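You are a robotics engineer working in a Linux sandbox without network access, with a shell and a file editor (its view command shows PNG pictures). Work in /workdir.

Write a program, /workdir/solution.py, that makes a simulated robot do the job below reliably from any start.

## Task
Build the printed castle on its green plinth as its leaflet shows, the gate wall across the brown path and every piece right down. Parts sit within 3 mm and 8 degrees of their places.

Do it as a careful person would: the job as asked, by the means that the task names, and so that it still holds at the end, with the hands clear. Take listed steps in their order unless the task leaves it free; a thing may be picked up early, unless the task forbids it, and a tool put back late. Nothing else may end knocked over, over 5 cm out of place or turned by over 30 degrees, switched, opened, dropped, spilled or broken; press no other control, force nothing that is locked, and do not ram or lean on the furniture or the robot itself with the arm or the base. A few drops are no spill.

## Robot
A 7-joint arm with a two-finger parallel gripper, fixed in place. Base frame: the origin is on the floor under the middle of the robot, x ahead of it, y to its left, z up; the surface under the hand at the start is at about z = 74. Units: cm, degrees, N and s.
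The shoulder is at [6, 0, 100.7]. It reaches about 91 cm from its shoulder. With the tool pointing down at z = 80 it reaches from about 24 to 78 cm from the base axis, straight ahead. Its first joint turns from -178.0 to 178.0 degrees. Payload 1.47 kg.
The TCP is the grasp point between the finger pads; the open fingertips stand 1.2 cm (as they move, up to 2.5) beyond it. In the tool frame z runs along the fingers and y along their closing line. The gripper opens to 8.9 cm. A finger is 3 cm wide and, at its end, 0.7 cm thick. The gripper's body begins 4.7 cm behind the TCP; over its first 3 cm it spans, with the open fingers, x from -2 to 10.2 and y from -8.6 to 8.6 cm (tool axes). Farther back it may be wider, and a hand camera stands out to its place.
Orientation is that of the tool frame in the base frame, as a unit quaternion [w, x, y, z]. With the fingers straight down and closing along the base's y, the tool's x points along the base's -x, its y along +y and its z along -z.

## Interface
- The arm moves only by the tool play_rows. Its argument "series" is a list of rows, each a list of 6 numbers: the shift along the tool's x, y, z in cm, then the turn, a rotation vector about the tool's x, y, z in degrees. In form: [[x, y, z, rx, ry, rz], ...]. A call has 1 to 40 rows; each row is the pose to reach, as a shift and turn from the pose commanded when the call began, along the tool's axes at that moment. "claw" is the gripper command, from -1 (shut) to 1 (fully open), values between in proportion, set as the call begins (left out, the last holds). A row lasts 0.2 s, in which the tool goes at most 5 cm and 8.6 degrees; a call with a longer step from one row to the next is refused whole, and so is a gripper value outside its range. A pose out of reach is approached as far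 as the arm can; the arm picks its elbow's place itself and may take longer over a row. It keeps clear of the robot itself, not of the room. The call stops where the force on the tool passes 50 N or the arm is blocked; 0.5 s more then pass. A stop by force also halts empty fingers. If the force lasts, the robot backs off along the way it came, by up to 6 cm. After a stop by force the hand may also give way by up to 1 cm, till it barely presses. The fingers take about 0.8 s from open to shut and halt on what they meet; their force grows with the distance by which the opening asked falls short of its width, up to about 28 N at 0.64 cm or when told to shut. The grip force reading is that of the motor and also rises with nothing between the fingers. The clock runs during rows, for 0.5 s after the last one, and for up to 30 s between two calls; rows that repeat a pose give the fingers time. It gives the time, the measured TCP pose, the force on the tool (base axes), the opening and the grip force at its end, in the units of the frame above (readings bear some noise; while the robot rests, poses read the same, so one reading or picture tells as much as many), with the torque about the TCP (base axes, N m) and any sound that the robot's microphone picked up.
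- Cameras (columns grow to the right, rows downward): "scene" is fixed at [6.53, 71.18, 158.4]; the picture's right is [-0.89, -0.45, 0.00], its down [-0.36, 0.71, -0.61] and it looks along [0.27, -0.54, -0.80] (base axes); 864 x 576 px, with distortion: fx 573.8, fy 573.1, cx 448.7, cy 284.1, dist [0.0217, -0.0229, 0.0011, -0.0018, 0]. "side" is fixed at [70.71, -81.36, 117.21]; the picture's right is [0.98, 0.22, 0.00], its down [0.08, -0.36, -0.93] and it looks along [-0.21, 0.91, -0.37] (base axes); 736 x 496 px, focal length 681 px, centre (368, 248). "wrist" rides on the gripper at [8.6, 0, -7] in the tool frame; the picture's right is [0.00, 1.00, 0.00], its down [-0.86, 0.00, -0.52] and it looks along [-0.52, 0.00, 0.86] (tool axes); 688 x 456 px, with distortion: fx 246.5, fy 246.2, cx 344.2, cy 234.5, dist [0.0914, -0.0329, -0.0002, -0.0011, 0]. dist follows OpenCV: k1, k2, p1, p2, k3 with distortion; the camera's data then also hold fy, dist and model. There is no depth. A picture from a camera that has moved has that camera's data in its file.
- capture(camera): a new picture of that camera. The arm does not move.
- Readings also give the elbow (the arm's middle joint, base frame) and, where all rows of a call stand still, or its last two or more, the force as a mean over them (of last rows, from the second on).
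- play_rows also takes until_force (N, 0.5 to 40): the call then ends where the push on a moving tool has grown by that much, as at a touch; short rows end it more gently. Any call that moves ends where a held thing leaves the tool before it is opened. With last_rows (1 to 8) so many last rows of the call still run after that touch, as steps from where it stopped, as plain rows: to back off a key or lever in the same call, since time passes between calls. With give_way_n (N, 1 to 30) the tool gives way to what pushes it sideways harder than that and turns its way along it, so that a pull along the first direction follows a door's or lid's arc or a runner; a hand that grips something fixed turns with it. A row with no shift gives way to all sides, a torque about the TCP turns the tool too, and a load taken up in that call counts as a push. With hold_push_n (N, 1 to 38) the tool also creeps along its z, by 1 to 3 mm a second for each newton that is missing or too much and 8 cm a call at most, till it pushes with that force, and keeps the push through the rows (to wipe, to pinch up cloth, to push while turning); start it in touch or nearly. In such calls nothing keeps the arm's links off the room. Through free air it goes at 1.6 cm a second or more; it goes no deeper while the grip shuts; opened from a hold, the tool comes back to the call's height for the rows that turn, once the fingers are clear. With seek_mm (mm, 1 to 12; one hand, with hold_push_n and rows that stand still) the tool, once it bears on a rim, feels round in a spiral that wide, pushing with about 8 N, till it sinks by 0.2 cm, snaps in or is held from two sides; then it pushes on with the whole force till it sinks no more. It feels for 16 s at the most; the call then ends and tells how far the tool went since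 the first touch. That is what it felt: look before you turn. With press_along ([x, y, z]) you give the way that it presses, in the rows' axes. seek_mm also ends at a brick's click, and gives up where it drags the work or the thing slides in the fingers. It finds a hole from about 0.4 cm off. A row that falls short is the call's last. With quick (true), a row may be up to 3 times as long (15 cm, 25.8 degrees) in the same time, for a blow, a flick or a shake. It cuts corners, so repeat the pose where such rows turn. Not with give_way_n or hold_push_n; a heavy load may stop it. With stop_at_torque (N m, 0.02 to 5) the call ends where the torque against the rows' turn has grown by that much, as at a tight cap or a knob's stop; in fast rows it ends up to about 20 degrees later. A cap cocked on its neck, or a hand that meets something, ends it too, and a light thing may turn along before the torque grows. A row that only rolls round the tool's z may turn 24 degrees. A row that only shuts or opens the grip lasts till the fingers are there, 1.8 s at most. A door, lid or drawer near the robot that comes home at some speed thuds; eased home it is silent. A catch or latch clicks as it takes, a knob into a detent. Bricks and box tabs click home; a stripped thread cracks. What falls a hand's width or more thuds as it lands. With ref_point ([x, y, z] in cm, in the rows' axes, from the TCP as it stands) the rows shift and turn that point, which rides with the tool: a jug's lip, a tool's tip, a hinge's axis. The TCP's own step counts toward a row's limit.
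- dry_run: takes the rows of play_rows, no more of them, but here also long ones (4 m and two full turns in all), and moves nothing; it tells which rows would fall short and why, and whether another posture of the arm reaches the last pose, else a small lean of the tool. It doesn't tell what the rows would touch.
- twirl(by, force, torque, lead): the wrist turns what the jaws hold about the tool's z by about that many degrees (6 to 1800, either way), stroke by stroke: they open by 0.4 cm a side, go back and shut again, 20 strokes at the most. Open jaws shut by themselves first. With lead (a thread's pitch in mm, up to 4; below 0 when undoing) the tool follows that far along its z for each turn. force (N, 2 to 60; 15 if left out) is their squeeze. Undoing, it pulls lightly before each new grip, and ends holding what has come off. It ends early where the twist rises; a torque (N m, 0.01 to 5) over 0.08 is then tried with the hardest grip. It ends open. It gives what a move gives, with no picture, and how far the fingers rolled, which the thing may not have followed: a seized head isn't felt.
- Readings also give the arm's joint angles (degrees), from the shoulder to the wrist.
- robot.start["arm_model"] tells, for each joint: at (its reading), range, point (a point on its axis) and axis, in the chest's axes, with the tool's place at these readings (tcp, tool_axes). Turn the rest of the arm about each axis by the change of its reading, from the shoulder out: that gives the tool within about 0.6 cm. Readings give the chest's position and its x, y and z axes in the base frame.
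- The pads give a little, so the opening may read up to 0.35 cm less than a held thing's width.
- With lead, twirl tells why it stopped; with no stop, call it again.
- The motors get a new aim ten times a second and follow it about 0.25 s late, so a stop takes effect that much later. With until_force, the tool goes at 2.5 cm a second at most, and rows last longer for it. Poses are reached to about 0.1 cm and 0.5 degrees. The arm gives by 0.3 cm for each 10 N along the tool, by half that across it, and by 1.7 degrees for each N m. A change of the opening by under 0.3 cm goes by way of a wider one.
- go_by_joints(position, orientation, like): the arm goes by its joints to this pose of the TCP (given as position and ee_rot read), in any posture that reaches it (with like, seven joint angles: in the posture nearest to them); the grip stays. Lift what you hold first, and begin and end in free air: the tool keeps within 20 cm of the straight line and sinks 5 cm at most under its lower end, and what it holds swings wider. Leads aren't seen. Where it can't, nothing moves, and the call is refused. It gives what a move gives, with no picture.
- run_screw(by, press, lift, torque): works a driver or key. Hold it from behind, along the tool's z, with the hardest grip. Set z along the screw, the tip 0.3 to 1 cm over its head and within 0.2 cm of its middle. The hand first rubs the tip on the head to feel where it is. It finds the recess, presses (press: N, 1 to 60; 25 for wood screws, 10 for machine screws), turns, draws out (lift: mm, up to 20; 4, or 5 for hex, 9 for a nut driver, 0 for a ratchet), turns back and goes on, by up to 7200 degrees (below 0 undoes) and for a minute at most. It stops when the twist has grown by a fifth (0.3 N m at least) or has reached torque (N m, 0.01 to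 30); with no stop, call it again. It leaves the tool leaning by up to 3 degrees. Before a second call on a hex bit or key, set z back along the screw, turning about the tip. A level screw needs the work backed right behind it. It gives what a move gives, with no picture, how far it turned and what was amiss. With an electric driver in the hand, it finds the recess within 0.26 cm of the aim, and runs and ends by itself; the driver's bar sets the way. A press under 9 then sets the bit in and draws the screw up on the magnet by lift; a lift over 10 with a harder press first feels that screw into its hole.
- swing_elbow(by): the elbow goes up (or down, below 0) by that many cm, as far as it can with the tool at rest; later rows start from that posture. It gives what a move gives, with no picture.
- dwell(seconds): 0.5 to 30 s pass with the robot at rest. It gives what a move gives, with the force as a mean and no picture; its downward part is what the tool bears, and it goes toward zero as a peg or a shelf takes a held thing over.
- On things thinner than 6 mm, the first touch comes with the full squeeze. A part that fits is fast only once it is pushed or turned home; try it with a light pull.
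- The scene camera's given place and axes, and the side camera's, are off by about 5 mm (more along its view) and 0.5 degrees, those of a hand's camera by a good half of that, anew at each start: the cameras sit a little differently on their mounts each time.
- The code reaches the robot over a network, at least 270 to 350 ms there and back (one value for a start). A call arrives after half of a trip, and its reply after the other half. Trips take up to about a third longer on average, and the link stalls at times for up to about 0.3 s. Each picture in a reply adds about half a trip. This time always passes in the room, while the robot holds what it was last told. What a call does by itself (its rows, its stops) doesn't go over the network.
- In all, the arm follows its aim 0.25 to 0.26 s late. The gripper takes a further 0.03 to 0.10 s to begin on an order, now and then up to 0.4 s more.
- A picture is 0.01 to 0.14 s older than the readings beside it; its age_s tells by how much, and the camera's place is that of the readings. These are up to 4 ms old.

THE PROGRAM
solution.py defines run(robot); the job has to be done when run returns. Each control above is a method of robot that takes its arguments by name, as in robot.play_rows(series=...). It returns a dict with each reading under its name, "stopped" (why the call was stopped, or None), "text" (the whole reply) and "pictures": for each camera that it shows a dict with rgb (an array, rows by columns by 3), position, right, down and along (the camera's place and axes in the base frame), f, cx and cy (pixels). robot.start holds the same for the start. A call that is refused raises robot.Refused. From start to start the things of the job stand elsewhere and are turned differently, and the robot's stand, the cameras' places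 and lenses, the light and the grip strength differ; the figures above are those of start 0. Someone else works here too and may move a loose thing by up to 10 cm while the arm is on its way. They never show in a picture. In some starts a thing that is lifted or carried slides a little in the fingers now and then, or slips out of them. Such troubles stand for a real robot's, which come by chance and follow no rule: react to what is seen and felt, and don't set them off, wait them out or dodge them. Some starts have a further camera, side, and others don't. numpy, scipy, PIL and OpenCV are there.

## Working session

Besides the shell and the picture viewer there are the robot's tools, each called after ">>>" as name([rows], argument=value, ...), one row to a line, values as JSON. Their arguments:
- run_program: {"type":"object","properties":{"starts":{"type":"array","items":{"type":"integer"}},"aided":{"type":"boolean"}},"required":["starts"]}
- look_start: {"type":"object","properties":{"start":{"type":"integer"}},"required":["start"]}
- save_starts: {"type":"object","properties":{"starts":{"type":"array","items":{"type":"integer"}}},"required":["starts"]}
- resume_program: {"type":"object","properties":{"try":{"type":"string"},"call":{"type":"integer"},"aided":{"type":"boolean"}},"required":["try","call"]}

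Start 0 reads:
time: 0.0
position: [52.65, -8.78, 102.1]
ee_rot: [0.0, 0.0, 1.0, 0.0]
contact_force: [-0.8, -0.5, 0.5]
torque: [0.01, 0.03, -0.01]
opening: 8.87
gripper_force: 0.0
joint angles: [-114.5, -48.5, 75.3, 105.2, 46.4, 90.5, 134.5]
elbow: [19.26, 17.07, 120.99]
chest position: [-0.01, -0.0, 100.72]
chest axes: [[1.0, 0.0, 0.0], [0.0, 1.0, 0.0], [0.0, 0.0, 1.0]]
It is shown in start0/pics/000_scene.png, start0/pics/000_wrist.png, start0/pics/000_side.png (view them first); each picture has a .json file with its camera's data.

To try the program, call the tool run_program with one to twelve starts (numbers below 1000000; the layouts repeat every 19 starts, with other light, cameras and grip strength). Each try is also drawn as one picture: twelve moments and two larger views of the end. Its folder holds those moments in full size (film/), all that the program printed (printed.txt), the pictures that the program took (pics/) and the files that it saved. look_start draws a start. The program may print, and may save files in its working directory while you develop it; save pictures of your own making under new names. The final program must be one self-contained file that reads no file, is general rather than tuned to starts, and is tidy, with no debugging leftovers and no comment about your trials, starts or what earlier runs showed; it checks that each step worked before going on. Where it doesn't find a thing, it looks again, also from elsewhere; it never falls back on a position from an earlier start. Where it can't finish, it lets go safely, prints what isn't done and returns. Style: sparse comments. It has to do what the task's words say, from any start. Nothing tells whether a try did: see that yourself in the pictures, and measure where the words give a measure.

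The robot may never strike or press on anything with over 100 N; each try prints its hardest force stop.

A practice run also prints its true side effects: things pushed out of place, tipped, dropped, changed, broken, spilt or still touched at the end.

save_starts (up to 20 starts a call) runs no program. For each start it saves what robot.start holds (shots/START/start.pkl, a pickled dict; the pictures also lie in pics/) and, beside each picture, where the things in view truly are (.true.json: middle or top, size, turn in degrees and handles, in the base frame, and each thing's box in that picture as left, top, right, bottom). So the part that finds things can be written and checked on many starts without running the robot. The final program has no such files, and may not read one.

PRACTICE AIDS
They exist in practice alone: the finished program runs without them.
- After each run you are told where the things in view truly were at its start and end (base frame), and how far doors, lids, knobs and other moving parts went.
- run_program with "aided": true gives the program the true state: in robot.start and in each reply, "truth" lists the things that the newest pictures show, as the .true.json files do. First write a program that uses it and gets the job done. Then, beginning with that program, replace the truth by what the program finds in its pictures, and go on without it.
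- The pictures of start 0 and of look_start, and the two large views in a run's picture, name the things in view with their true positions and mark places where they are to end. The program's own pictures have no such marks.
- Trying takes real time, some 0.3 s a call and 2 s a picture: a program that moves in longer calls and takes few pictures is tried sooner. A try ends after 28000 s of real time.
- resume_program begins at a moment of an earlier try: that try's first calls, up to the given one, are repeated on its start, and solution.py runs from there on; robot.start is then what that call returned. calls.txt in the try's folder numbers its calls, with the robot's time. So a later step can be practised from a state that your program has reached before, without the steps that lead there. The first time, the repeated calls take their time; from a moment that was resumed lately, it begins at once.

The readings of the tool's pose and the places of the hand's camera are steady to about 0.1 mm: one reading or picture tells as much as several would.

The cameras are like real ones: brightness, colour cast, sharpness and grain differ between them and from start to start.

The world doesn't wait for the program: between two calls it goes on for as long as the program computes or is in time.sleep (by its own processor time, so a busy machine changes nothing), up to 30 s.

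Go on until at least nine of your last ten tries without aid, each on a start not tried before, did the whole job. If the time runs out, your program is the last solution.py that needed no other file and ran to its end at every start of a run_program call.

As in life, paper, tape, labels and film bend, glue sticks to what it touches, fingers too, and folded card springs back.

```bash
cd /workdir; ls -laR . | head -50; cat start0/pics/*.json; nproc; free -g; python3 -c "import cv2, numpy, scipy; print(cv2.__version__, numpy.__version__, scipy.__version__)"; pip list 2>/dev/null
```

```text
.:
total 16
drwxr-xr-x  4 agent agent 4096 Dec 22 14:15 .
drwxr-xr-x 22 root  root  4096 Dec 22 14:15 ..
drwxr-xr-x  2 agent agent 4096 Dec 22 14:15 pics
drwxr-xr-x  3 agent agent 4096 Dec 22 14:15 start0

./pics:
total 8
drwxr-xr-x 2 agent agent 4096 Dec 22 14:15 .
drwxr-xr-x 4 agent agent 4096 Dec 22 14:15 ..

./start0:
total 12
drwxr-xr-x 3 agent agent 4096 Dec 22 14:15 .
drwxr-xr-x 4 agent agent 4096 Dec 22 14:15 ..
drwxr-xr-x 2 agent agent 4096 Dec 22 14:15 pics

./start0/pics:
total 1632
drwxr-xr-x 2 agent agent   4096 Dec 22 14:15 .
drwxr-xr-x 3 agent agent   4096 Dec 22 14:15 ..
-rw-r--r-- 1 agent agent    274 Jan  1  1970 000_scene.json
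-rw-r--r-- 1 agent agent 679803 Jan  1  1970 000_scene.png
-rw-r--r-- 1 agent agent    194 Jan  1  1970 000_side.json
-rw-r--r-- 1 agent agent 547951 Jan  1  1970 000_side.png
-rw-r--r-- 1 agent agent    272 Jan  1  1970 000_wrist.json
-rw-r--r-- 1 agent agent 419727 Jan  1  1970 000_wrist.png
{"position": [6.53, 71.18, 158.4], "right": [-0.8937, -0.4486, 0.0], "down": [-0.3569, 0.7109, -0.6061], "along": [0.2719, -0.5416, -0.7954], "f": 573.8, "cx": 448.7, "cy": 284.1, "fy": 573.1, "dist": [0.0217, -0.0229, 0.0011, -0.0018, 0], "model": "radial", "age_s": 0.077}{"position": [70.71, -81.36, 117.21], "right": [0.9751, 0.2218, 0.0], "down": [0.0823, -0.3617, -0.9286], "along": [-0.206, 0.9055, -0.371], "f": 681.4, "cx": 368.0, "cy": 248.0, "age_s": 0.099}{"position": [44.02, -8.85, 109.09], "right": [0.0002, 1.0, -0.0002], "down": [0.8558, -0.0, 0.5171], "along": [0.5171, -0.0003, -0.8558], "f": 246.5, "cx": 344.2, "cy": 234.5, "fy": 246.2, "dist": [0.0914, -0.0329, -0.0002, -0.0011, 0], "model": "radial", "age_s": 0.023}2
               total        used        free      shared  buff/cache   available
Mem:               3           0           3           0           0           3
Swap:              0           0           0
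4.12.0 2.3.5 1.16.1
```

View /workdir/start0/pics/000_scene.png

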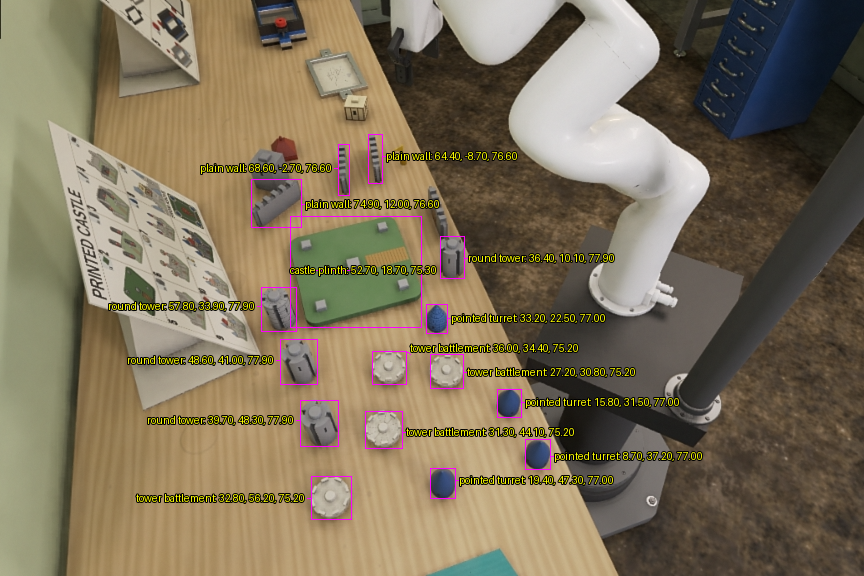

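View /workdir/start0/pics/000_wrist.png

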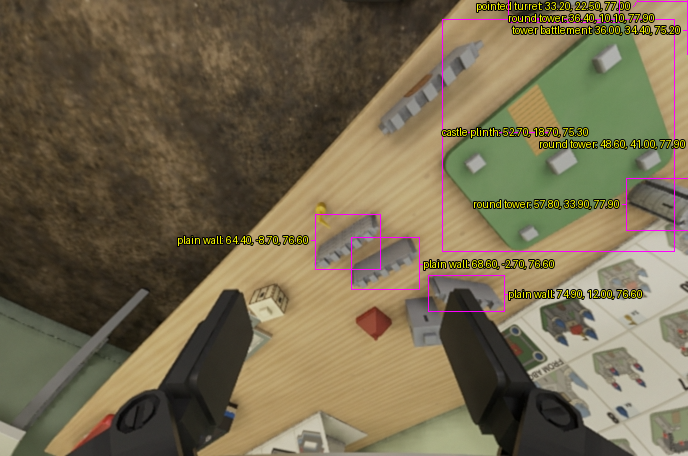

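View /workdir/start0/pics/000_side.png

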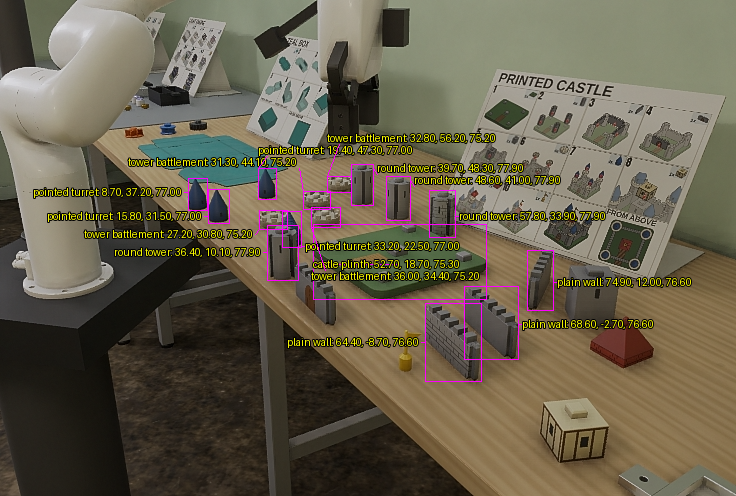

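>>> save_starts(starts=[0,1,2,3,4,5,6,7,8,9,10,11,12,13,14,15,16,17,18])

```text
shots/0: start.pkl, pics/000_scene.true.json, pics/000_wrist.true.json, pics/000_side.true.json
shots/1: start.pkl, pics/000_scene.true.json, pics/000_wrist.true.json, pics/000_side.true.json
shots/2: start.pkl, pics/000_scene.true.json, pics/000_wrist.true.json, pics/000_side.true.json
shots/3: start.pkl, pics/000_scene.true.json, pics/000_wrist.true.json, pics/000_side.true.json
shots/4: start.pkl, pics/000_scene.true.json, pics/000_wrist.true.json, pics/000_side.true.json
shots/5: start.pkl, pics/000_scene.true.json, pics/000_wrist.true.json, pics/000_side.true.json
shots/6: start.pkl, pics/000_scene.true.json, pics/000_wrist.true.json, pics/000_side.true.json
shots/7: start.pkl, pics/000_scene.true.json, pics/000_wrist.true.json, pics/000_side.true.json
shots/8: start.pkl, pics/000_scene.true.json, pics/000_wrist.true.json, pics/000_side.true.json
shots/9: start.pkl, pics/000_scene.true.json, pics/000_wrist.true.json, pics/000_side.true.json
shots/10: start.pkl, pics/000_scene.true.json, pics/000_wrist.true.json, pics/000_side.true.json
shots/11: start.pkl, pics/000_scene.true.json, pics/000_wrist.true.json, pics/000_side.true.json
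shots/12: start.pkl, pics/000_scene.true.json, pics/000_wrist.true.json, pics/000_side.true.json
shots/13: start.pkl, pics/000_scene.true.json, pics/000_wrist.true.json, pics/000_side.true.json
shots/14: start.pkl, pics/000_scene.true.json, pics/000_wrist.true.json, pics/000_side.true.json
shots/15: start.pkl, pics/000_scene.true.json, pics/000_wrist.true.json, pics/000_side.true.json
shots/16: start.pkl, pics/000_scene.true.json, pics/000_wrist.true.json, pics/000_side.true.json
shots/17: start.pkl, pics/000_scene.true.json, pics/000_wrist.true.json, pics/000_side.true.json
shots/18: start.pkl, pics/000_scene.true.json, pics/000_wrist.true.json, pics/000_side.true.json
```

```bash
cd /workdir; ls -R shots/0; cat shots/0/pics/000_scene.true.json; echo; cat shots/0/pics/000_side.true.json; python3 -c "
import pickle
s=pickle.load(open('shots/0/start.pkl','rb'))
for k,v in s.items():
    if k=='pictures':
        for c,p in v.items(): print(c,{a:(b if a!='rgb' else b.shape) for a,b in p.items()})
    else: print(k,':',v)
"
```

```text
shots/0:
pics
start.pkl

shots/0/pics:
000_scene.json
000_scene.png
000_scene.true.json
000_side.json
000_side.png
000_side.true.json
000_wrist.json
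000_wrist.png
000_wrist.true.json
{"time_s": 0.0, "things": [{"name": "castle plinth", "centre": [52.7, 18.7, 75.3], "size": [21.2, 21.2, 2.6], "yaw": -45.0, "tilt": 0, "foot_top_z": [74.0, 76.6], "box": [290, 216, 421, 327]}, {"name": "round tower", "centre": [57.8, 33.9, 77.9], "size": [4.3, 4.3, 7.8], "yaw": -142.0, "tilt": 0, "foot_top_z": [74.0, 81.8], "box": [261, 287, 296, 331]}, {"name": "tower battlement", "centre": [31.3, 44.1, 75.2], "size": [5.4, 5.4, 2.3], "yaw": -144.0, "tilt": 0, "foot_top_z": [74.0, 76.3], "box": [365, 411, 402, 448]}, {"name": "pointed turret", "centre": [33.2, 22.5, 77.0], "size": [3.6, 3.6, 6.0], "yaw": 98.0, "tilt": 0, "foot_top_z": [74.0, 80.0], "box": [426, 304, 447, 333]}, {"name": "round tower", "centre": [36.4, 10.1, 77.9], "size": [4.3, 4.3, 7.8], "yaw": -122.0, "tilt": 0, "foot_top_z": [74.0, 81.8], "box": [440, 236, 464, 278]}, {"name": "tower battlement", "centre": [27.2, 30.8, 75.2], "size": [5.4, 5.4, 2.3], "yaw": 112.0, "tilt": 0, "foot_top_z": [74.0, 76.3], "box": [430, 354, 463, 388]}, {"name": "pointed turret", "centre": [15.8, 31.5, 77.0], "size": [3.6, 3.6, 6.0], "yaw": 42.0, "tilt": 0, "foot_top_z": [74.0, 80.0], "box": [497, 389, 521, 417]}, {"name": "round tower", "centre": [39.7, 48.3, 77.9], "size": [4.3, 4.3, 7.8], "yaw": -69.0, "tilt": 0, "foot_top_z": [74.0, 81.8], "box": [300, 400, 338, 446]}, {"name": "tower battlement", "centre": [36.0, 34.4, 75.2], "size": [5.4, 5.4, 2.3], "yaw": 120.0, "tilt": 0, "foot_top_z": [74.0, 76.3], "box": [372, 351, 406, 384]}, {"name": "pointed turret", "centre": [19.4, 47.3, 77.0], "size": [3.6, 3.6, 6.0], "yaw": -81.0, "tilt": 0, "foot_top_z": [74.0, 80.0], "box": [430, 468, 455, 498]}, {"name": "round tower", "centre": [48.6, 41.0, 77.9], "size": [4.3, 4.3, 7.8], "yaw": -91.0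, "tilt": 0, "foot_top_z": [74.0, 81.8], "box": [280, 339, 317, 384]}, {"name": "tower battlement", "centre": [32.8, 56.2, 75.2], "size": [5.4, 5.4, 2.3], "yaw": -174.0, "tilt": 0, "foot_top_z": [74.0, 76.3], "box": [311, 476, 351, 519]}, {"name": "pointed turret", "centre": [8.7, 37.2, 77.0], "size": [3.6, 3.6, 6.0], "yaw": -121.0, "tilt": 0, "foot_top_z": [74.0, 80.0], "box": [525, 439, 550, 469]}, {"name": "plain wall", "centre": [64.4, -8.7, 76.6], "size": [11.7, 1.4, 5.2], "yaw": 127.0, "tilt": 0, "foot_top_z": [74.0, 79.2], "box": [368, 134, 382, 183]}, {"name": "plain wall", "centre": [68.6, -2.7, 76.6], "size": [11.7, 1.4, 5.2], "yaw": 124.0, "tilt": 0, "foot_top_z": [74.0, 79.2], "box": [338, 144, 349, 195]}, {"name": "plain wall", "centre": [74.9, 12.0, 76.6], "size": [11.7, 1.4, 5.2], "yaw": 79.0, "tilt": 0, "foot_top_z": [74.0, 79.2], "box": [251, 179, 301, 227]}]}
{"time_s": 0.0, "things": [{"name": "castle plinth", "centre": [52.7, 18.7, 75.3], "size": [21.2, 21.2, 2.6], "yaw": -45.0, "tilt": 0, "foot_top_z": [74.0, 76.6], "box": [313, 224, 486, 299]}, {"name": "round tower", "centre": [57.8, 33.9, 77.9], "size": [4.3, 4.3, 7.8], "yaw": -142.0, "tilt": 0, "foot_top_z": [74.0, 81.8], "box": [429, 190, 455, 237]}, {"name": "tower battlement", "centre": [31.3, 44.1, 75.2], "size": [5.4, 5.4, 2.3], "yaw": -144.0, "tilt": 0, "foot_top_z": [74.0, 76.3], "box": [303, 191, 330, 209]}, {"name": "pointed turret", "centre": [33.2, 22.5, 77.0], "size": [3.6, 3.6, 6.0], "yaw": 98.0, "tilt": 0, "foot_top_z": [74.0, 80.0], "box": [282, 211, 301, 247]}, {"name": "round tower", "centre": [36.4, 10.1, 77.9], "size": [4.3, 4.3, 7.8], "yaw": -122.0, "tilt": 0, "foot_top_z": [74.0, 81.8], "box": [267, 225, 298, 280]}, {"name": "tower battlement", "centre": [27.2, 30.8, 75.2], "size":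 [5.4, 5.4, 2.3], "yaw": 112.0, "tilt": 0, "foot_top_z": [74.0, 76.3], "box": [259, 210, 287, 229]}, {"name": "pointed turret", "centre": [15.8, 31.5, 77.0], "size": [3.6, 3.6, 6.0], "yaw": 42.0, "tilt": 0, "foot_top_z": [74.0, 80.0], "box": [208, 189, 229, 223]}, {"name": "round tower", "centre": [39.7, 48.3, 77.9], "size": [4.3, 4.3, 7.8], "yaw": -69.0, "tilt": 0, "foot_top_z": [74.0, 81.8], "box": [351, 164, 373, 205]}, {"name": "tower battlement", "centre": [36.0, 34.4, 75.2], "size": [5.4, 5.4, 2.3], "yaw": 120.0, "tilt": 0, "foot_top_z": [74.0, 76.3], "box": [311, 207, 340, 227]}, {"name": "pointed turret", "centre": [19.4, 47.3, 77.0], "size": [3.6, 3.6, 6.0], "yaw": -81.0, "tilt": 0, "foot_top_z": [74.0, 80.0], "box": [258, 168, 276, 199]}, {"name": "round tower", "centre": [48.6, 41.0, 77.9], "size": [4.3, 4.3, 7.8], "yaw": -91.0, "tilt": 0, "foot_top_z": [74.0, 81.8], "box": [386, 176, 410, 220]}, {"name": "tower battlement", "centre": [32.8, 56.2, 75.2], "size": [5.4, 5.4, 2.3], "yaw": -174.0, "tilt": 0, "foot_top_z": [74.0, 76.3], "box": [327, 176, 351, 192]}, {"name": "pointed turret", "centre": [8.7, 37.2, 77.0], "size": [3.6, 3.6, 6.0], "yaw": -121.0, "tilt": 0, "foot_top_z": [74.0, 80.0], "box": [188, 178, 207, 210]}, {"name": "plain wall", "centre": [64.4, -8.7, 76.6], "size": [11.7, 1.4, 5.2], "yaw": 127.0, "tilt": 0, "foot_top_z": [74.0, 79.2], "box": [425, 303, 481, 381]}, {"name": "plain wall", "centre": [68.6, -2.7, 76.6], "size": [11.7, 1.4, 5.2], "yaw": 124.0, "tilt": 0, "foot_top_z": [74.0, 79.2], "box": [464, 286, 518, 359]}, {"name": "plain wall", "centre": [74.9, 12.0, 76.6], "size": [11.7, 1.4, 5.2], "yaw": 79.0, "tilt": 0, "foot_top_z": [74.0, 79.2], "box": [527, 250, 553, 310]}]}stopped : None
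text : time: 0.0
position: [52.65, -8.78, 102.1]
ee_rot: [0.0, 0.0, 1.0, 0.0]
contact_force: [-0.8, -0.5, 0.5]
torque: [0.01, 0.03, -0.01]
opening: 8.87
gripper_force: 0.0
joint angles: [-114.5, -48.5, 75.3, 105.2, 46.4, 90.5, 134.5]
elbow: [19.26, 17.07, 120.99]
chest position: [-0.01, -0.0, 100.72]
chest axes: [[1.0, 0.0, 0.0], [0.0, 1.0, 0.0], [0.0, 0.0, 1.0]]
time : 0.0
position : [52.65, -8.78, 102.1]
ee_rot : [0.0, 0.0, 1.0, 0.0]
contact_force : [-0.8, -0.5, 0.5]
torque : [0.01, 0.03, -0.01]
opening : 8.87
gripper_force : 0.0
joint angles : [-114.5, -48.5, 75.3, 105.2, 46.4, 90.5, 134.5]
elbow : [19.26, 17.07, 120.99]
chest position : [-0.01, -0.0, 100.72]
chest axes : [[1.0, 0.0, 0.0], [0.0, 1.0, 0.0], [0.0, 0.0, 1.0]]
scene {'position': array([  6.53,  71.18, 158.4 ]), 'right': array([-0.8937, -0.4486,  0.    ]), 'down': array([-0.3569,  0.7109, -0.6061]), 'along': array([ 0.2719, -0.5416, -0.7954]), 'f': 573.8, 'cx': 448.7, 'cy': 284.1, 'fy': 573.1, 'dist': array([ 0.0217, -0.0229,  0.0011, -0.0018,  0.    ]), 'model': 'radial', 'age_s': 0.077, 'rgb': (576, 864, 3)}
wrist {'position': array([ 44.02,  -8.85, 109.09]), 'right': array([ 2.e-04,  1.e+00, -2.e-04]), 'down': array([ 0.8558, -0.    ,  0.5171]), 'along': array([ 5.171e-01, -3.000e-04, -8.558e-01]), 'f': 246.5, 'cx': 344.2, 'cy': 234.5, 'fy': 246.2, 'dist': array([ 0.0914, -0.0329, -0.0002, -0.0011,  0.    ]), 'model': 'radial', 'age_s': 0.023, 'rgb': (456, 688, 3)}
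side {'position': array([ 70.71, -81.36, 117.21]), 'right': array([0.9751, 0.2218, 0.    ]), 'down': array([ 0.0823, -0.3617, -0.9286]), 'along': array([-0.206 ,  0.9055, -0.371 ]), 'f': 681.4, 'cx': 368.0, 'cy': 248.0, 'age_s': 0.099, 'rgb': (496, 736, 3)}
arm_model : {'at': [-114.49, -48.47, 75.33, 105.17, 46.41, 90.54, 134.52], 'range': [[-175.0, 175.0], [-116.0, 118.0], [-175.0, 175.0], [-3.0, 181.0], [-175.0, 175.0], [-95.0, 178.0], [-175.0, 175.0]], 'point': [[6.0, 0.0, 0.0], [6.0, 0.0, 0.0], [15.09, 19.96, 19.43], [19.35, 17.05, 20.42], [47.33, -3.38, 26.09], [47.33, -3.38, 26.09], [52.67, -8.8, 16.39]], 'axis': [[0.0, 0.0, 1.0], [0.91, -0.4145, 0.0], [0.3103, 0.6813, 0.663], [0.4964, 0.4787, -0.7242], [0.7013, -0.7128, 0.0096], [0.7128, 0.7014, 0.0001], [0.0001, 0.0, -1.0]], 'slides': [False, False, False, False, False, False, False], 'tcp': [52.67, -8.8, 1.41], 'tool_axes': [[-1.0, -0.0002, -0.0001], [-0.0002, 1.0, 0.0], [0.0001, 0.0, -1.0]]}
```

```bash
cd /workdir; mkdir -p v; python3 -c "
import cv2, numpy as np
ims=[cv2.imread(f'shots/{i}/pics/000_scene.png') for i in range(19)]
print([i.shape for i in ims])
ims=[cv2.resize(i,(648,432),interpolation=cv2.INTER_AREA) for i in ims]
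for k in range(0,19,9):
    t=ims[k:k+9]
    while len(t)<9: t.append(np.zeros_like(t[0]))
    cv2.imwrite(f'v/m{k}.jpg',np.vstack([np.hstack(t[j:j+3]) for j in (0,3,6)]))
im=cv2.imread('shots/0/pics/000_side.png')
cv2.imwrite('v/a.png',cv2.resize(im[50:300,440:736],None,fx=4,fy=4,interpolation=cv2.INTER_CUBIC))
"
python3 -c "
import json,pickle
for i in range(19):
    s=pickle.load(open(f'/workdir/shots/{i}/start.pkl','rb'))
    print(i,s['position'],s['ee_rot'],s['joint angles'],s['chest position'],list(s['pictures']))
    for c,p in s['pictures'].items(): print('   ',c,p['position'],p['along'],p['f'],p['rgb'].shape)
    th={}
    for c in s['pictures']:
        for t in json.load(open(f'/workdir/shots/{i}/pics/000_{c}.true.json'))['things']:
            th[(t['name'],tuple(t['centre']))]=t
    print('   ',len(th),[ (k,t['yaw'],t['foot_top_z']) for k,t in th.items() if 'plinth' in k[0]], set(k[0] for k in th))
"
```

```text
[(576, 864, 3), (576, 864, 3), (576, 864, 3), (576, 864, 3), (576, 864, 3), (576, 864, 3), (576, 864, 3), (576, 864, 3), (576, 864, 3), (576, 864, 3), (576, 864, 3), (576, 864, 3), (576, 864, 3), (576, 864, 3), (576, 864, 3), (576, 864, 3), (576, 864, 3), (576, 864, 3), (576, 864, 3)]
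0 [52.65, -8.78, 102.1] [0.0, 0.0, 1.0, 0.0] [-114.5, -48.5, 75.3, 105.2, 46.4, 90.5, 134.5] [-0.01, -0.0, 100.72] ['scene', 'wrist', 'side']
    scene [  6.53  71.18 158.4 ] [ 0.2719 -0.5416 -0.7954] 573.8 (576, 864, 3)
    wrist [ 44.02  -8.85 109.09] [ 5.171e-01 -3.000e-04 -8.558e-01] 246.5 (456, 688, 3)
    side [ 70.71 -81.36 117.21] [-0.206   0.9055 -0.371 ] 681.4 (496, 736, 3)
    16 [(('castle plinth', (52.7, 18.7, 75.3)), -45.0, [74.0, 76.6])] {'tower battlement', 'round tower', 'plain wall', 'castle plinth', 'pointed turret'}
1 [45.98, 5.45, 104.08] [0.0, 0.0, 1.0, 0.0] [90.5, -42.9, -60.5, 117.5, -36.3, 87.6, -140.1] [0.01, 0.02, 100.69] ['scene', 'wrist', 'side']
    scene [-24.74 126.09 196.37] [ 0.4566 -0.6301 -0.628 ] 785.1 (576, 864, 3)
    wrist [ 37.33   5.51 111.04] [ 5.181e-01 -1.000e-04 -8.553e-01] 246.5 (456, 688, 3)
    side [  12.4  -119.5   134.67] [ 0.3186  0.873  -0.3692] 681.4 (496, 736, 3)
    16 [(('castle plinth', (55.5, 1.0, 75.3)), -90.0, [74.0, 76.6])] {'tower battlement', 'round tower', 'plain wall', 'castle plinth', 'pointed turret'}
2 [37.01, 12.78, 107.1] [0.0, 0.0, 1.0, 0.0] [65.8, -34.4, -31.7, 125.5, -17.3, 85.0, -139.7] [-0.0, 0.0, 100.7] ['scene', 'wrist', 'side']
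    scene [ 80.29 -99.54 211.35] [-0.1709  0.6667 -0.7255] 785.1 (576, 864, 3)
    wrist [ 28.39  12.74 114.08] [ 5.164e-01  4.000e-04 -8.563e-01] 246.5 (456, 688, 3)
    side [ 60.61 -70.25 125.7 ] [-0.0877  0.8863 -0.4548] 632.4 (496, 736, 3)
    16 [(('castle plinth', (52.5, 19.5, 75.3)), -44.0, [74.0, 76.6])] {'tower battlement', 'round tower', 'plain wall', 'castle plinth', 'pointed turret'}
3 [22.47, 35.74, 105.51] [0.0, 0.0, 1.0, 0.0] [61.0, -16.7, 3.7, 119.5, 1.1, 77.1, -115.7] [0.0, 0.02, 100.72] ['scene', 'wrist', 'side']
    scene [  6.34 -97.43 168.22] [ 0.2731  0.7456 -0.6079] 785.1 (576, 864, 3)
    wrist [ 13.78  35.77 112.48] [ 0.5174 -0.0014 -0.8557] 246.5 (456, 688, 3)
    side [-15.41 135.87 119.28] [ 0.4208 -0.8736 -0.2444] 681.4 (496, 736, 3)
    16 [(('castle plinth', (40.0, 5.2, 75.3)), -93.0, [74.0, 76.6])] {'tower battlement', 'round tower', 'plain wall', 'castle plinth', 'pointed turret'}
4 [45.36, -9.29, 100.69] [0.0, 0.0, 1.0, 0.0] [-98.8, -47.5, 63.7, 121.7, 41.6, 85.6, 131.1] [-0.0, -0.02, 100.69] ['scene', 'wrist', 'side']
    scene [ 71.85 -29.68 163.77] [-0.2163  0.5693 -0.7931] 592.9 (576, 864, 3)
    wrist [ 36.71  -9.36 107.63] [ 5.178e-01  5.000e-04 -8.555e-01] 246.5 (456, 688, 3)
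    side [-68.84  64.3  118.26] [ 0.9369 -0.252  -0.2422] 681.4 (496, 736, 3)
    16 [(('castle plinth', (59.8, 25.8, 75.3)), -45.0, [74.0, 76.6])] {'tower battlement', 'round tower', 'plain wall', 'castle plinth', 'pointed turret'}
5 [28.29, 33.29, 101.71] [0.0, 0.0, 1.0, 0.0] [56.2, -14.9, 0.0, 124.1, 0.0, 70.8, -123.8] [-0.0, -0.01, 100.7] ['scene', 'wrist', 'side']
    scene [ 14.93 -58.31 155.01] [ 0.344   0.5832 -0.7359] 587.2 (576, 864, 3)
    wrist [ 19.72  33.24 108.69] [ 0.5167  0.001  -0.8562] 246.5 (456, 688, 3)
    side [   3.54 -113.86  124.44] [ 0.3554  0.8807 -0.3131] 681.4 (496, 736, 3)
    16 [(('castle plinth', (55.5, 1.0, 75.3)), -90.0, [74.0, 76.6])] {'tower battlement', 'round tower', 'plain wall', 'castle plinth', 'pointed turret'}
6 [46.23, 26.75, 100.31] [0.0, 0.0, 1.0, 0.0] [28.4, 1.3, 5.3, 109.4, -0.1, 69.3, -146.3] [-0.0, -0.01, 100.68] ['scene', 'wrist', 'side']
    scene [  3.73 -87.86 171.3 ] [ 0.3853  0.6692 -0.6354] 785.1 (576, 864, 3)
    wrist [ 37.54  26.66 107.26] [ 0.5171 -0.0013 -0.8559] 246.5 (456, 688, 3)
    side [ 16.13 105.63 119.24] [ 0.3104 -0.8724 -0.3775] 681.4 (496, 736, 3)
    16 [(('castle plinth', (55.5, 11.0, 75.3)), -90.0, [74.0, 76.6])] {'tower battlement', 'round tower', 'plain wall', 'castle plinth', 'pointed turret'}
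7 [45.74, -7.35, 108.54] [0.0, 0.0, 1.0, 0.0] [-97.1, -43.8, 58.5, 109.8, 36.3, 95.4, 136.5] [0.01, 0.01, 100.7] ['scene', 'wrist', 'side']
    scene [ 84.13 -35.79 159.71] [-0.2633  0.5798 -0.771 ] 534.6 (576, 864, 3)
    wrist [ 37.02  -7.37 115.48] [ 5.184e-01  1.000e-04 -8.551e-01] 246.5 (456, 688, 3)
    side [-44.9   41.66 108.29] [ 0.9743 -0.0239 -0.2238] 681.4 (496, 736, 3)
    16 [(('castle plinth', (56.2, 29.3, 75.3)), -45.0, [74.0, 76.6])] {'tower battlement', 'round tower', 'plain wall', 'castle plinth', 'pointed turret'}
8 [10.36, 48.27, 102.97] [0.0, 0.0, 1.0, 0.0] [84.4, 1.1, 0.4, 105.3, 0.0, 73.6, -95.1] [-0.0, -0.01, 100.7] ['scene', 'wrist', 'side']
    scene [  57.35 -112.9   179.73] [-0.0746  0.834  -0.5468] 785.1 (576, 864, 3)
    wrist [  1.77  48.28 109.92] [ 5.184e-01  1.000e-04 -8.552e-01] 246.5 (456, 688, 3)
    side [ 51.04 -61.26 107.22] [-0.0684  0.9667 -0.2466] 681.4 (496, 736, 3)
    16 [(('castle plinth', (41.1, 34.5, 75.3)), -39.0, [74.0, 76.6])] {'tower battlement', 'round tower', 'plain wall', 'castle plinth', 'pointed turret'}
9 [42.74, 10.96, 102.85] [0.0, 0.0, 1.0, 0.0] [89.6, -39.9, -55.5, 123.4, -32.1, 83.2, -134.3] [-0.01, -0.01, 100.7] ['scene', 'wrist', 'side']
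    scene [-60.19  56.52 177.76] [ 0.6917 -0.1499 -0.7064] 785.1 (576, 864, 3)
    wrist [ 34.1   10.87 109.82] [ 5.166e-01  7.000e-04 -8.562e-01] 246.5 (456, 688, 3)
    side [111.96 -83.19 123.54] [-0.4838  0.8281 -0.2832] 681.4 (496, 736, 3)
    16 [(('castle plinth', (49.1, 29.3, 75.3)), -45.0, [74.0, 76.6])] {'tower battlement', 'round tower', 'plain wall', 'castle plinth', 'pointed turret'}
10 [16.69, 49.72, 98.23] [0.0, 0.0, 1.0, 0.0] [77.1, 6.8, 0.8, 106.2, -0.1, 67.0, -102.1] [0.0, -0.0, 100.71] ['scene', 'wrist', 'side']
    scene [ 71.52 -72.28 173.3 ] [-0.185   0.7031 -0.6866] 773.1 (576, 864, 3)
    wrist [  8.14  49.7  105.22] [ 5.166e-01 -4.000e-04 -8.563e-01] 246.5 (456, 688, 3)
    side [ 117.31 -118.51  147.13] [-0.4056  0.8344 -0.3732] 681.4 (496, 736, 3)
    16 [(('castle plinth', (49.1, 29.3, 75.3)), -45.0, [74.0, 76.6])] {'tower battlement', 'round tower', 'plain wall', 'castle plinth', 'pointed turret'}
11 [13.16, 35.23, 98.98] [0.0, 0.0, 1.0, 0.0] [78.7, -22.2, -0.2, 135.1, -0.1, 67.1, -101.4] [-0.0, -0.01, 100.69] ['scene', 'wrist', 'side']
    scene [ 54.75 -55.67 199.27] [-0.0308  0.5742 -0.8181] 785.1 (576, 864, 3)
    wrist [  4.48  35.23 105.93] [ 5.173e-01  1.000e-04 -8.558e-01] 246.5 (456, 688, 3)
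    side [ 49.29 -73.73 107.18] [ 0.0349  0.9807 -0.1924] 633.1 (496, 736, 3)
    16 [(('castle plinth', (50.2, 30.8, 75.3)), -41.0, [74.0, 76.6])] {'tower battlement', 'round tower', 'plain wall', 'castle plinth', 'pointed turret'}
12 [46.44, 20.59, 104.98] [0.001, 0.001, 1.0, -0.001] [26.0, -5.0, 1.0, 108.9, 0.0, 76.1, -153.0] [0.0, -0.0, 100.69] ['scene', 'wrist', 'side']
    scene [ 89.58 -52.26 147.97] [-0.3688  0.6535 -0.661 ] 587.8 (576, 864, 3)
    wrist [ 37.78  20.55 111.92] [ 0.5187 -0.0013 -0.8549] 246.5 (456, 688, 3)
    side [-60.71  79.13 122.88] [ 0.8398 -0.4473 -0.3077] 681.4 (496, 736, 3)
    16 [(('castle plinth', (56.0, 22.8, 75.3)), -45.0, [74.0, 76.6])] {'tower battlement', 'round tower', 'plain wall', 'castle plinth', 'pointed turret'}
13 [46.01, 0.05, 99.58] [0.0, 0.0, 1.0, 0.0] [-84.6, -48.3, 63.9, 123.9, 42.4, 84.3, 143.9] [-0.0, -0.01, 100.71] ['scene', 'wrist', 'side']
    scene [ 20.89 102.86 155.35] [ 0.1635 -0.6565 -0.7364] 599.3 (576, 864, 3)
    wrist [3.7420e+01 9.0000e-02 1.0645e+02] [ 5.165e-01  3.000e-04 -8.563e-01] 246.5 (456, 688, 3)
    side [-88.73  68.14 122.87] [ 0.9365 -0.2099 -0.2807] 681.4 (496, 736, 3)
    16 [(('castle plinth', (40.3, 35.3, 75.3)), -42.0, [74.0, 76.6])] {'tower battlement', 'round tower', 'plain wall', 'castle plinth', 'pointed turret'}
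14 [38.31, 32.51, 99.89] [0.0, 0.0, 1.0, 0.0] [44.0, -3.3, 1.1, 115.3, 0.1, 68.0, -134.9] [-0.0, -0.0, 100.69] ['scene', 'wrist', 'side']
    scene [-38.63  55.29 193.08] [ 0.5607 -0.1453 -0.8152] 785.1 (576, 864, 3)
    wrist [ 29.72  32.56 106.87] [ 5.174e-01  8.000e-04 -8.558e-01] 246.5 (456, 688, 3)
    side [ 30.63 -99.77 115.6 ] [ 0.1463  0.9682 -0.2028] 681.4 (496, 736, 3)
    16 [(('castle plinth', (42.8, 28.5, 75.3)), 135.0, [74.0, 76.6])] {'tower battlement', 'round tower', 'plain wall', 'castle plinth', 'pointed turret'}
15 [45.24, 12.38, 97.95] [0.0, 0.0, 1.0, 0.0] [94.0, -32.9, -64.9, 125.3, -31.0, 72.7, -136.7] [-0.01, -0.02, 100.69] ['scene', 'wrist', 'side']
    scene [ 73.04 -86.74 167.98] [-0.1416  0.7791 -0.6107] 785.1 (576, 864, 3)
    wrist [ 36.55  12.41 104.95] [ 5.183e-01  5.000e-04 -8.552e-01] 246.5 (456, 688, 3)
    side [-41.2   37.71 117.31] [ 0.9352 -0.0848 -0.3437] 681.4 (496, 736, 3)
    16 [(('castle plinth', (54.9, 22.9, 75.3)), -46.0, [74.0, 76.6])] {'tower battlement', 'round tower', 'plain wall', 'castle plinth', 'pointed turret'}
16 [42.95, -17.22, 105.79] [0.0, 0.0, 1.0, 0.0] [-44.8, -14.6, 17.3, 116.5, 4.4, 77.5, 151.1] [0.01, 0.01, 100.71] ['scene', 'wrist', 'side']
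    scene [-21.28  31.06 156.54] [ 0.6327 -0.0368 -0.7735] 668.4 (576, 864, 3)
    wrist [ 34.36 -17.26 112.74] [ 5.173e-01  7.000e-04 -8.559e-01] 246.5 (456, 688, 3)
    side [  59.68 -108.67  137.85] [-0.0384  0.921  -0.3877] 681.4 (496, 736, 3)
    16 [(('castle plinth', (52.5, 16.9, 75.3)), -50.0, [74.0, 76.6])] {'tower battlement', 'round tower', 'plain wall', 'castle plinth', 'pointed turret'}
17 [23.37, 28.07, 99.57] [0.0, 0.0, 1.0, 0.0] [59.1, -28.6, -0.8, 139.0, -0.4, 69.6, -121.4] [0.0, -0.01, 100.7] ['scene', 'wrist', 'side']
    scene [ 76.35 -41.35 164.78] [-0.2701  0.537  -0.7992] 538.6 (576, 864, 3)
    wrist [ 14.77  28.14 106.51] [ 0.5164 -0.0014 -0.8563] 246.5 (456, 688, 3)
    side [  84.41 -107.31  126.69] [-0.2469  0.9174 -0.312 ] 681.4 (496, 736, 3)
    16 [(('castle plinth', (56.2, 15.2, 75.3)), -45.0, [74.0, 76.6])] {'tower battlement', 'round tower', 'plain wall', 'castle plinth', 'pointed turret'}
18 [17.31, 31.4, 108.11] [0.0, 0.0, 1.0, 0.0] [65.0, -28.1, 3.9, 124.7, 1.9, 83.4, -111.7] [0.01, -0.01, 100.71] ['scene', 'wrist', 'side']
    scene [ 77.8  -37.18 159.64] [-0.3064  0.5734 -0.7598] 546.1 (576, 864, 3)
    wrist [  8.71  31.39 115.06] [ 0.5161 -0.0016 -0.8566] 246.5 (456, 688, 3)
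    side [  78.43 -100.14  125.66] [-0.2233  0.9229 -0.3136] 681.4 (496, 736, 3)
    16 [(('castle plinth', (51.6, 25.3, 75.3)), -40.0, [74.0, 76.6])] {'tower battlement', 'round tower', 'plain wall', 'castle plinth', 'pointed turret'}
```

View /workdir/v/m0.jpg

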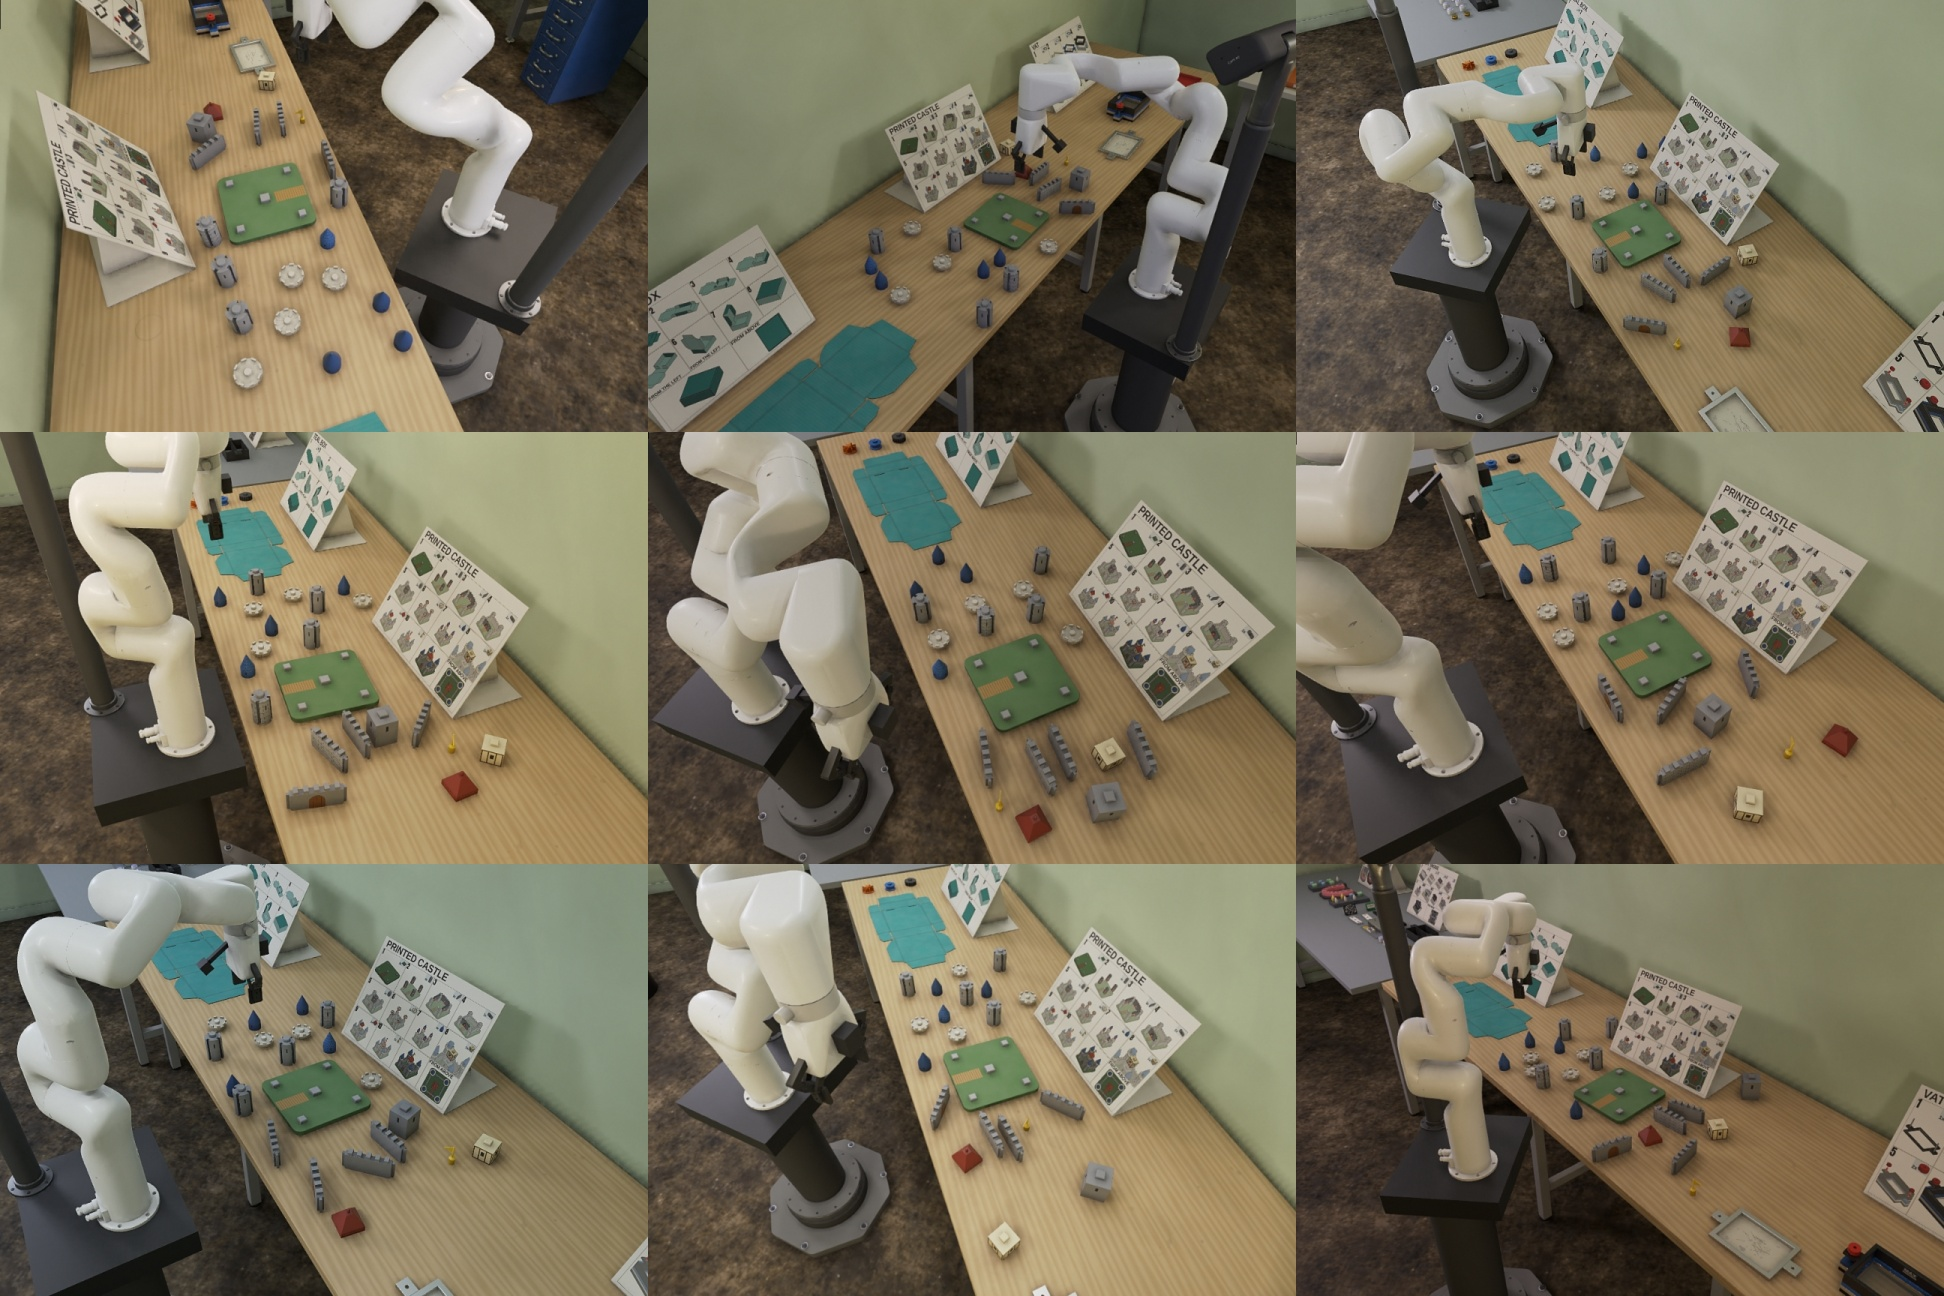

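View /workdir/v/a.png

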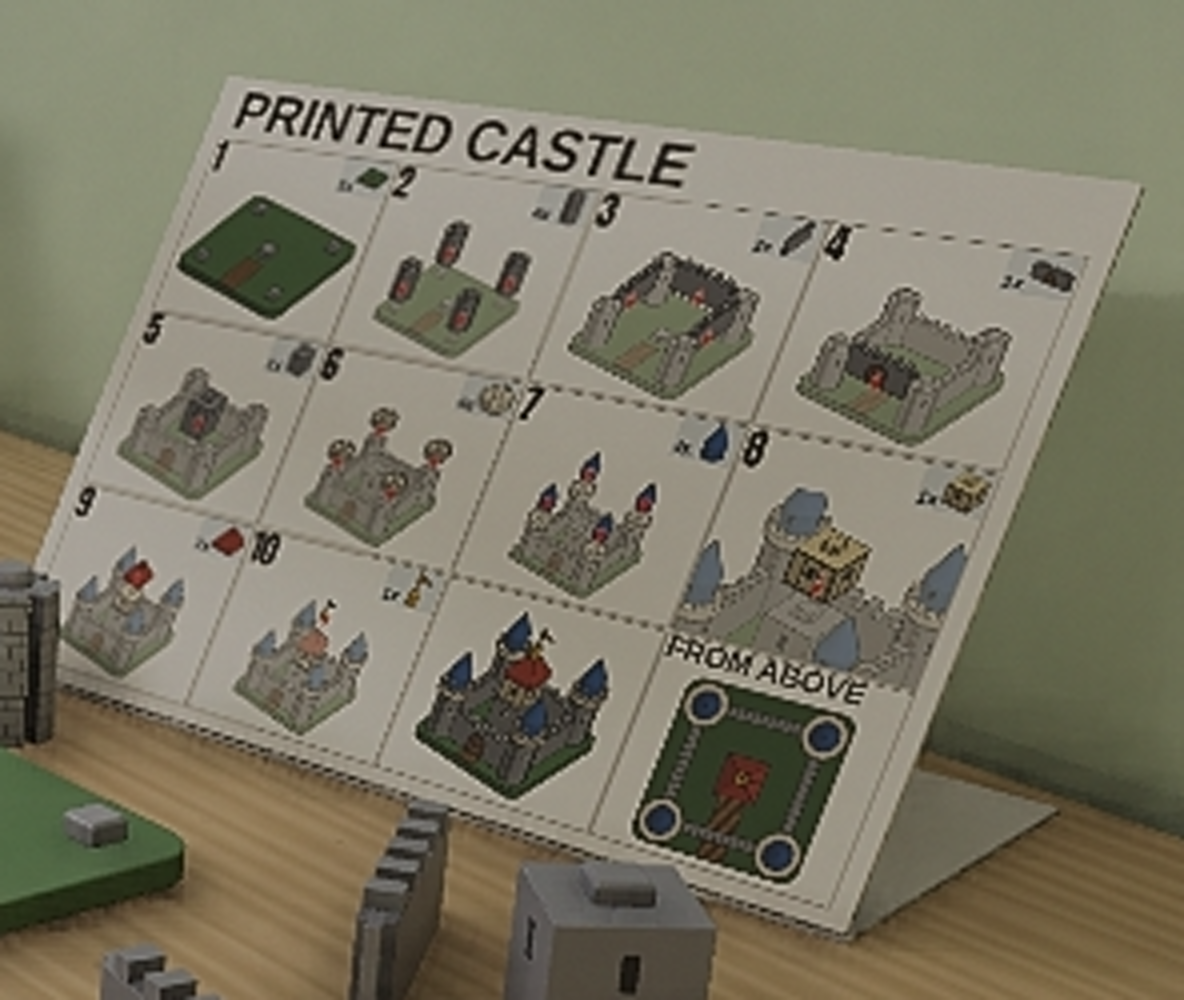

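```bash
cd /workdir; mkdir -p dev; cat > dev/base0.py <<'EOF'
import numpy as np, cv2, pickle, time
from scipy.spatial.transform import Rotation as Rot

def quat_R(q):
    return Rot.from_quat([q[1], q[2], q[3], q[0]]).as_matrix()
def Rz(a):
    return Rot.from_euler('z', a, degrees=True).as_matrix()
DOWN = np.diag([-1., 1., -1.])
def tool(yaw, pitch=0):
    return Rz(yaw) @ DOWN @ Rot.from_euler('y', pitch, degrees=True).as_matrix()

class Arm:
    def __init__(s, robot):
        s.r = robot; s.last = robot.start; s.log=[]
        s.p = np.array(robot.start['position'], float); s.R = quat_R(robot.start['ee_rot'])
    def rows(s, p, R, step=4.0, turn=8.0):
        d = s.R.T @ (np.array(p) - s.p); w = Rot.from_matrix(s.R.T @ R).as_rotvec(degrees=True)
        n = int(max(1, np.ceil(np.linalg.norm(d) / step), np.ceil(np.linalg.norm(w) / turn)))
        return [list(map(float,np.r_[d, w] * k / n)) for k in range(1, n + 1)]
    def go(s, p, R=None, step=4.0, hold=1, **kw):
        R = s.R if R is None else R
        rows = s.rows(p, R, step)
        rows += [rows[-1]]*hold
        o = s.r.play_rows(series=rows[:40], **kw)
        s.last = o
        if o['stopped']:
            s.p = np.array(o['position'], float); s.R = quat_R(o['ee_rot'])
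        else:
            s.p = np.array(p, float); s.R = R
        e = Rot.from_matrix(R.T@quat_R(o['ee_rot'])).as_rotvec(degrees=True)
        print('go', np.round(p,2), 'err', np.round(np.array(o['position'])-p,2), np.round(e,2), o['stopped'], 'F',o['contact_force'], 'op',o['opening'], o['joint angles'], list(o.get('pictures',{})))
        return o
    def cap(s, cam='wrist'):
        o = s.r.capture(camera=cam)
        s.log.append(o)
        return o
EOF
cat > dev/e1.py <<'EOF'
def run(robot):
    a = Arm(robot)
    print(robot.start.get('truth'))
    def look(target, yaw, dist, pitch=0):
        R = tool(yaw, pitch)
        ax = R @ np.array([-0.517, 0, 0.856])
        c = np.array(target) - ax * dist
        p = c - R @ np.array([8.6, 0, -7])
        a.go([a.p[0], a.p[1], max(a.p[2], 95)])
        a.go([p[0], p[1], max(p[2], 95)], R)
        a.go(p, R)
        o = a.cap()
        return o
    o=look([68, 32, 86], 45, 24, 25)
    print(o['text']); print(o.keys()); print(o.get('truth'))
    look([52.7, 18.7, 75], 45, 22)
    look([44, 44, 78], 45, 18)
    look([31, 34, 75], 45, 18)
    look([41, 6, 77], 0, 18)
    look([66, -6, 77], 0, 18)
    look([75, 0, 77], 0, 18)
    look([70, -22, 77], -20, 18)
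    pickle.dump(a.log, open('log.pkl', 'wb'))
EOF
cat dev/base0.py dev/e1.py > solution.py
```

```text
(no output)
```

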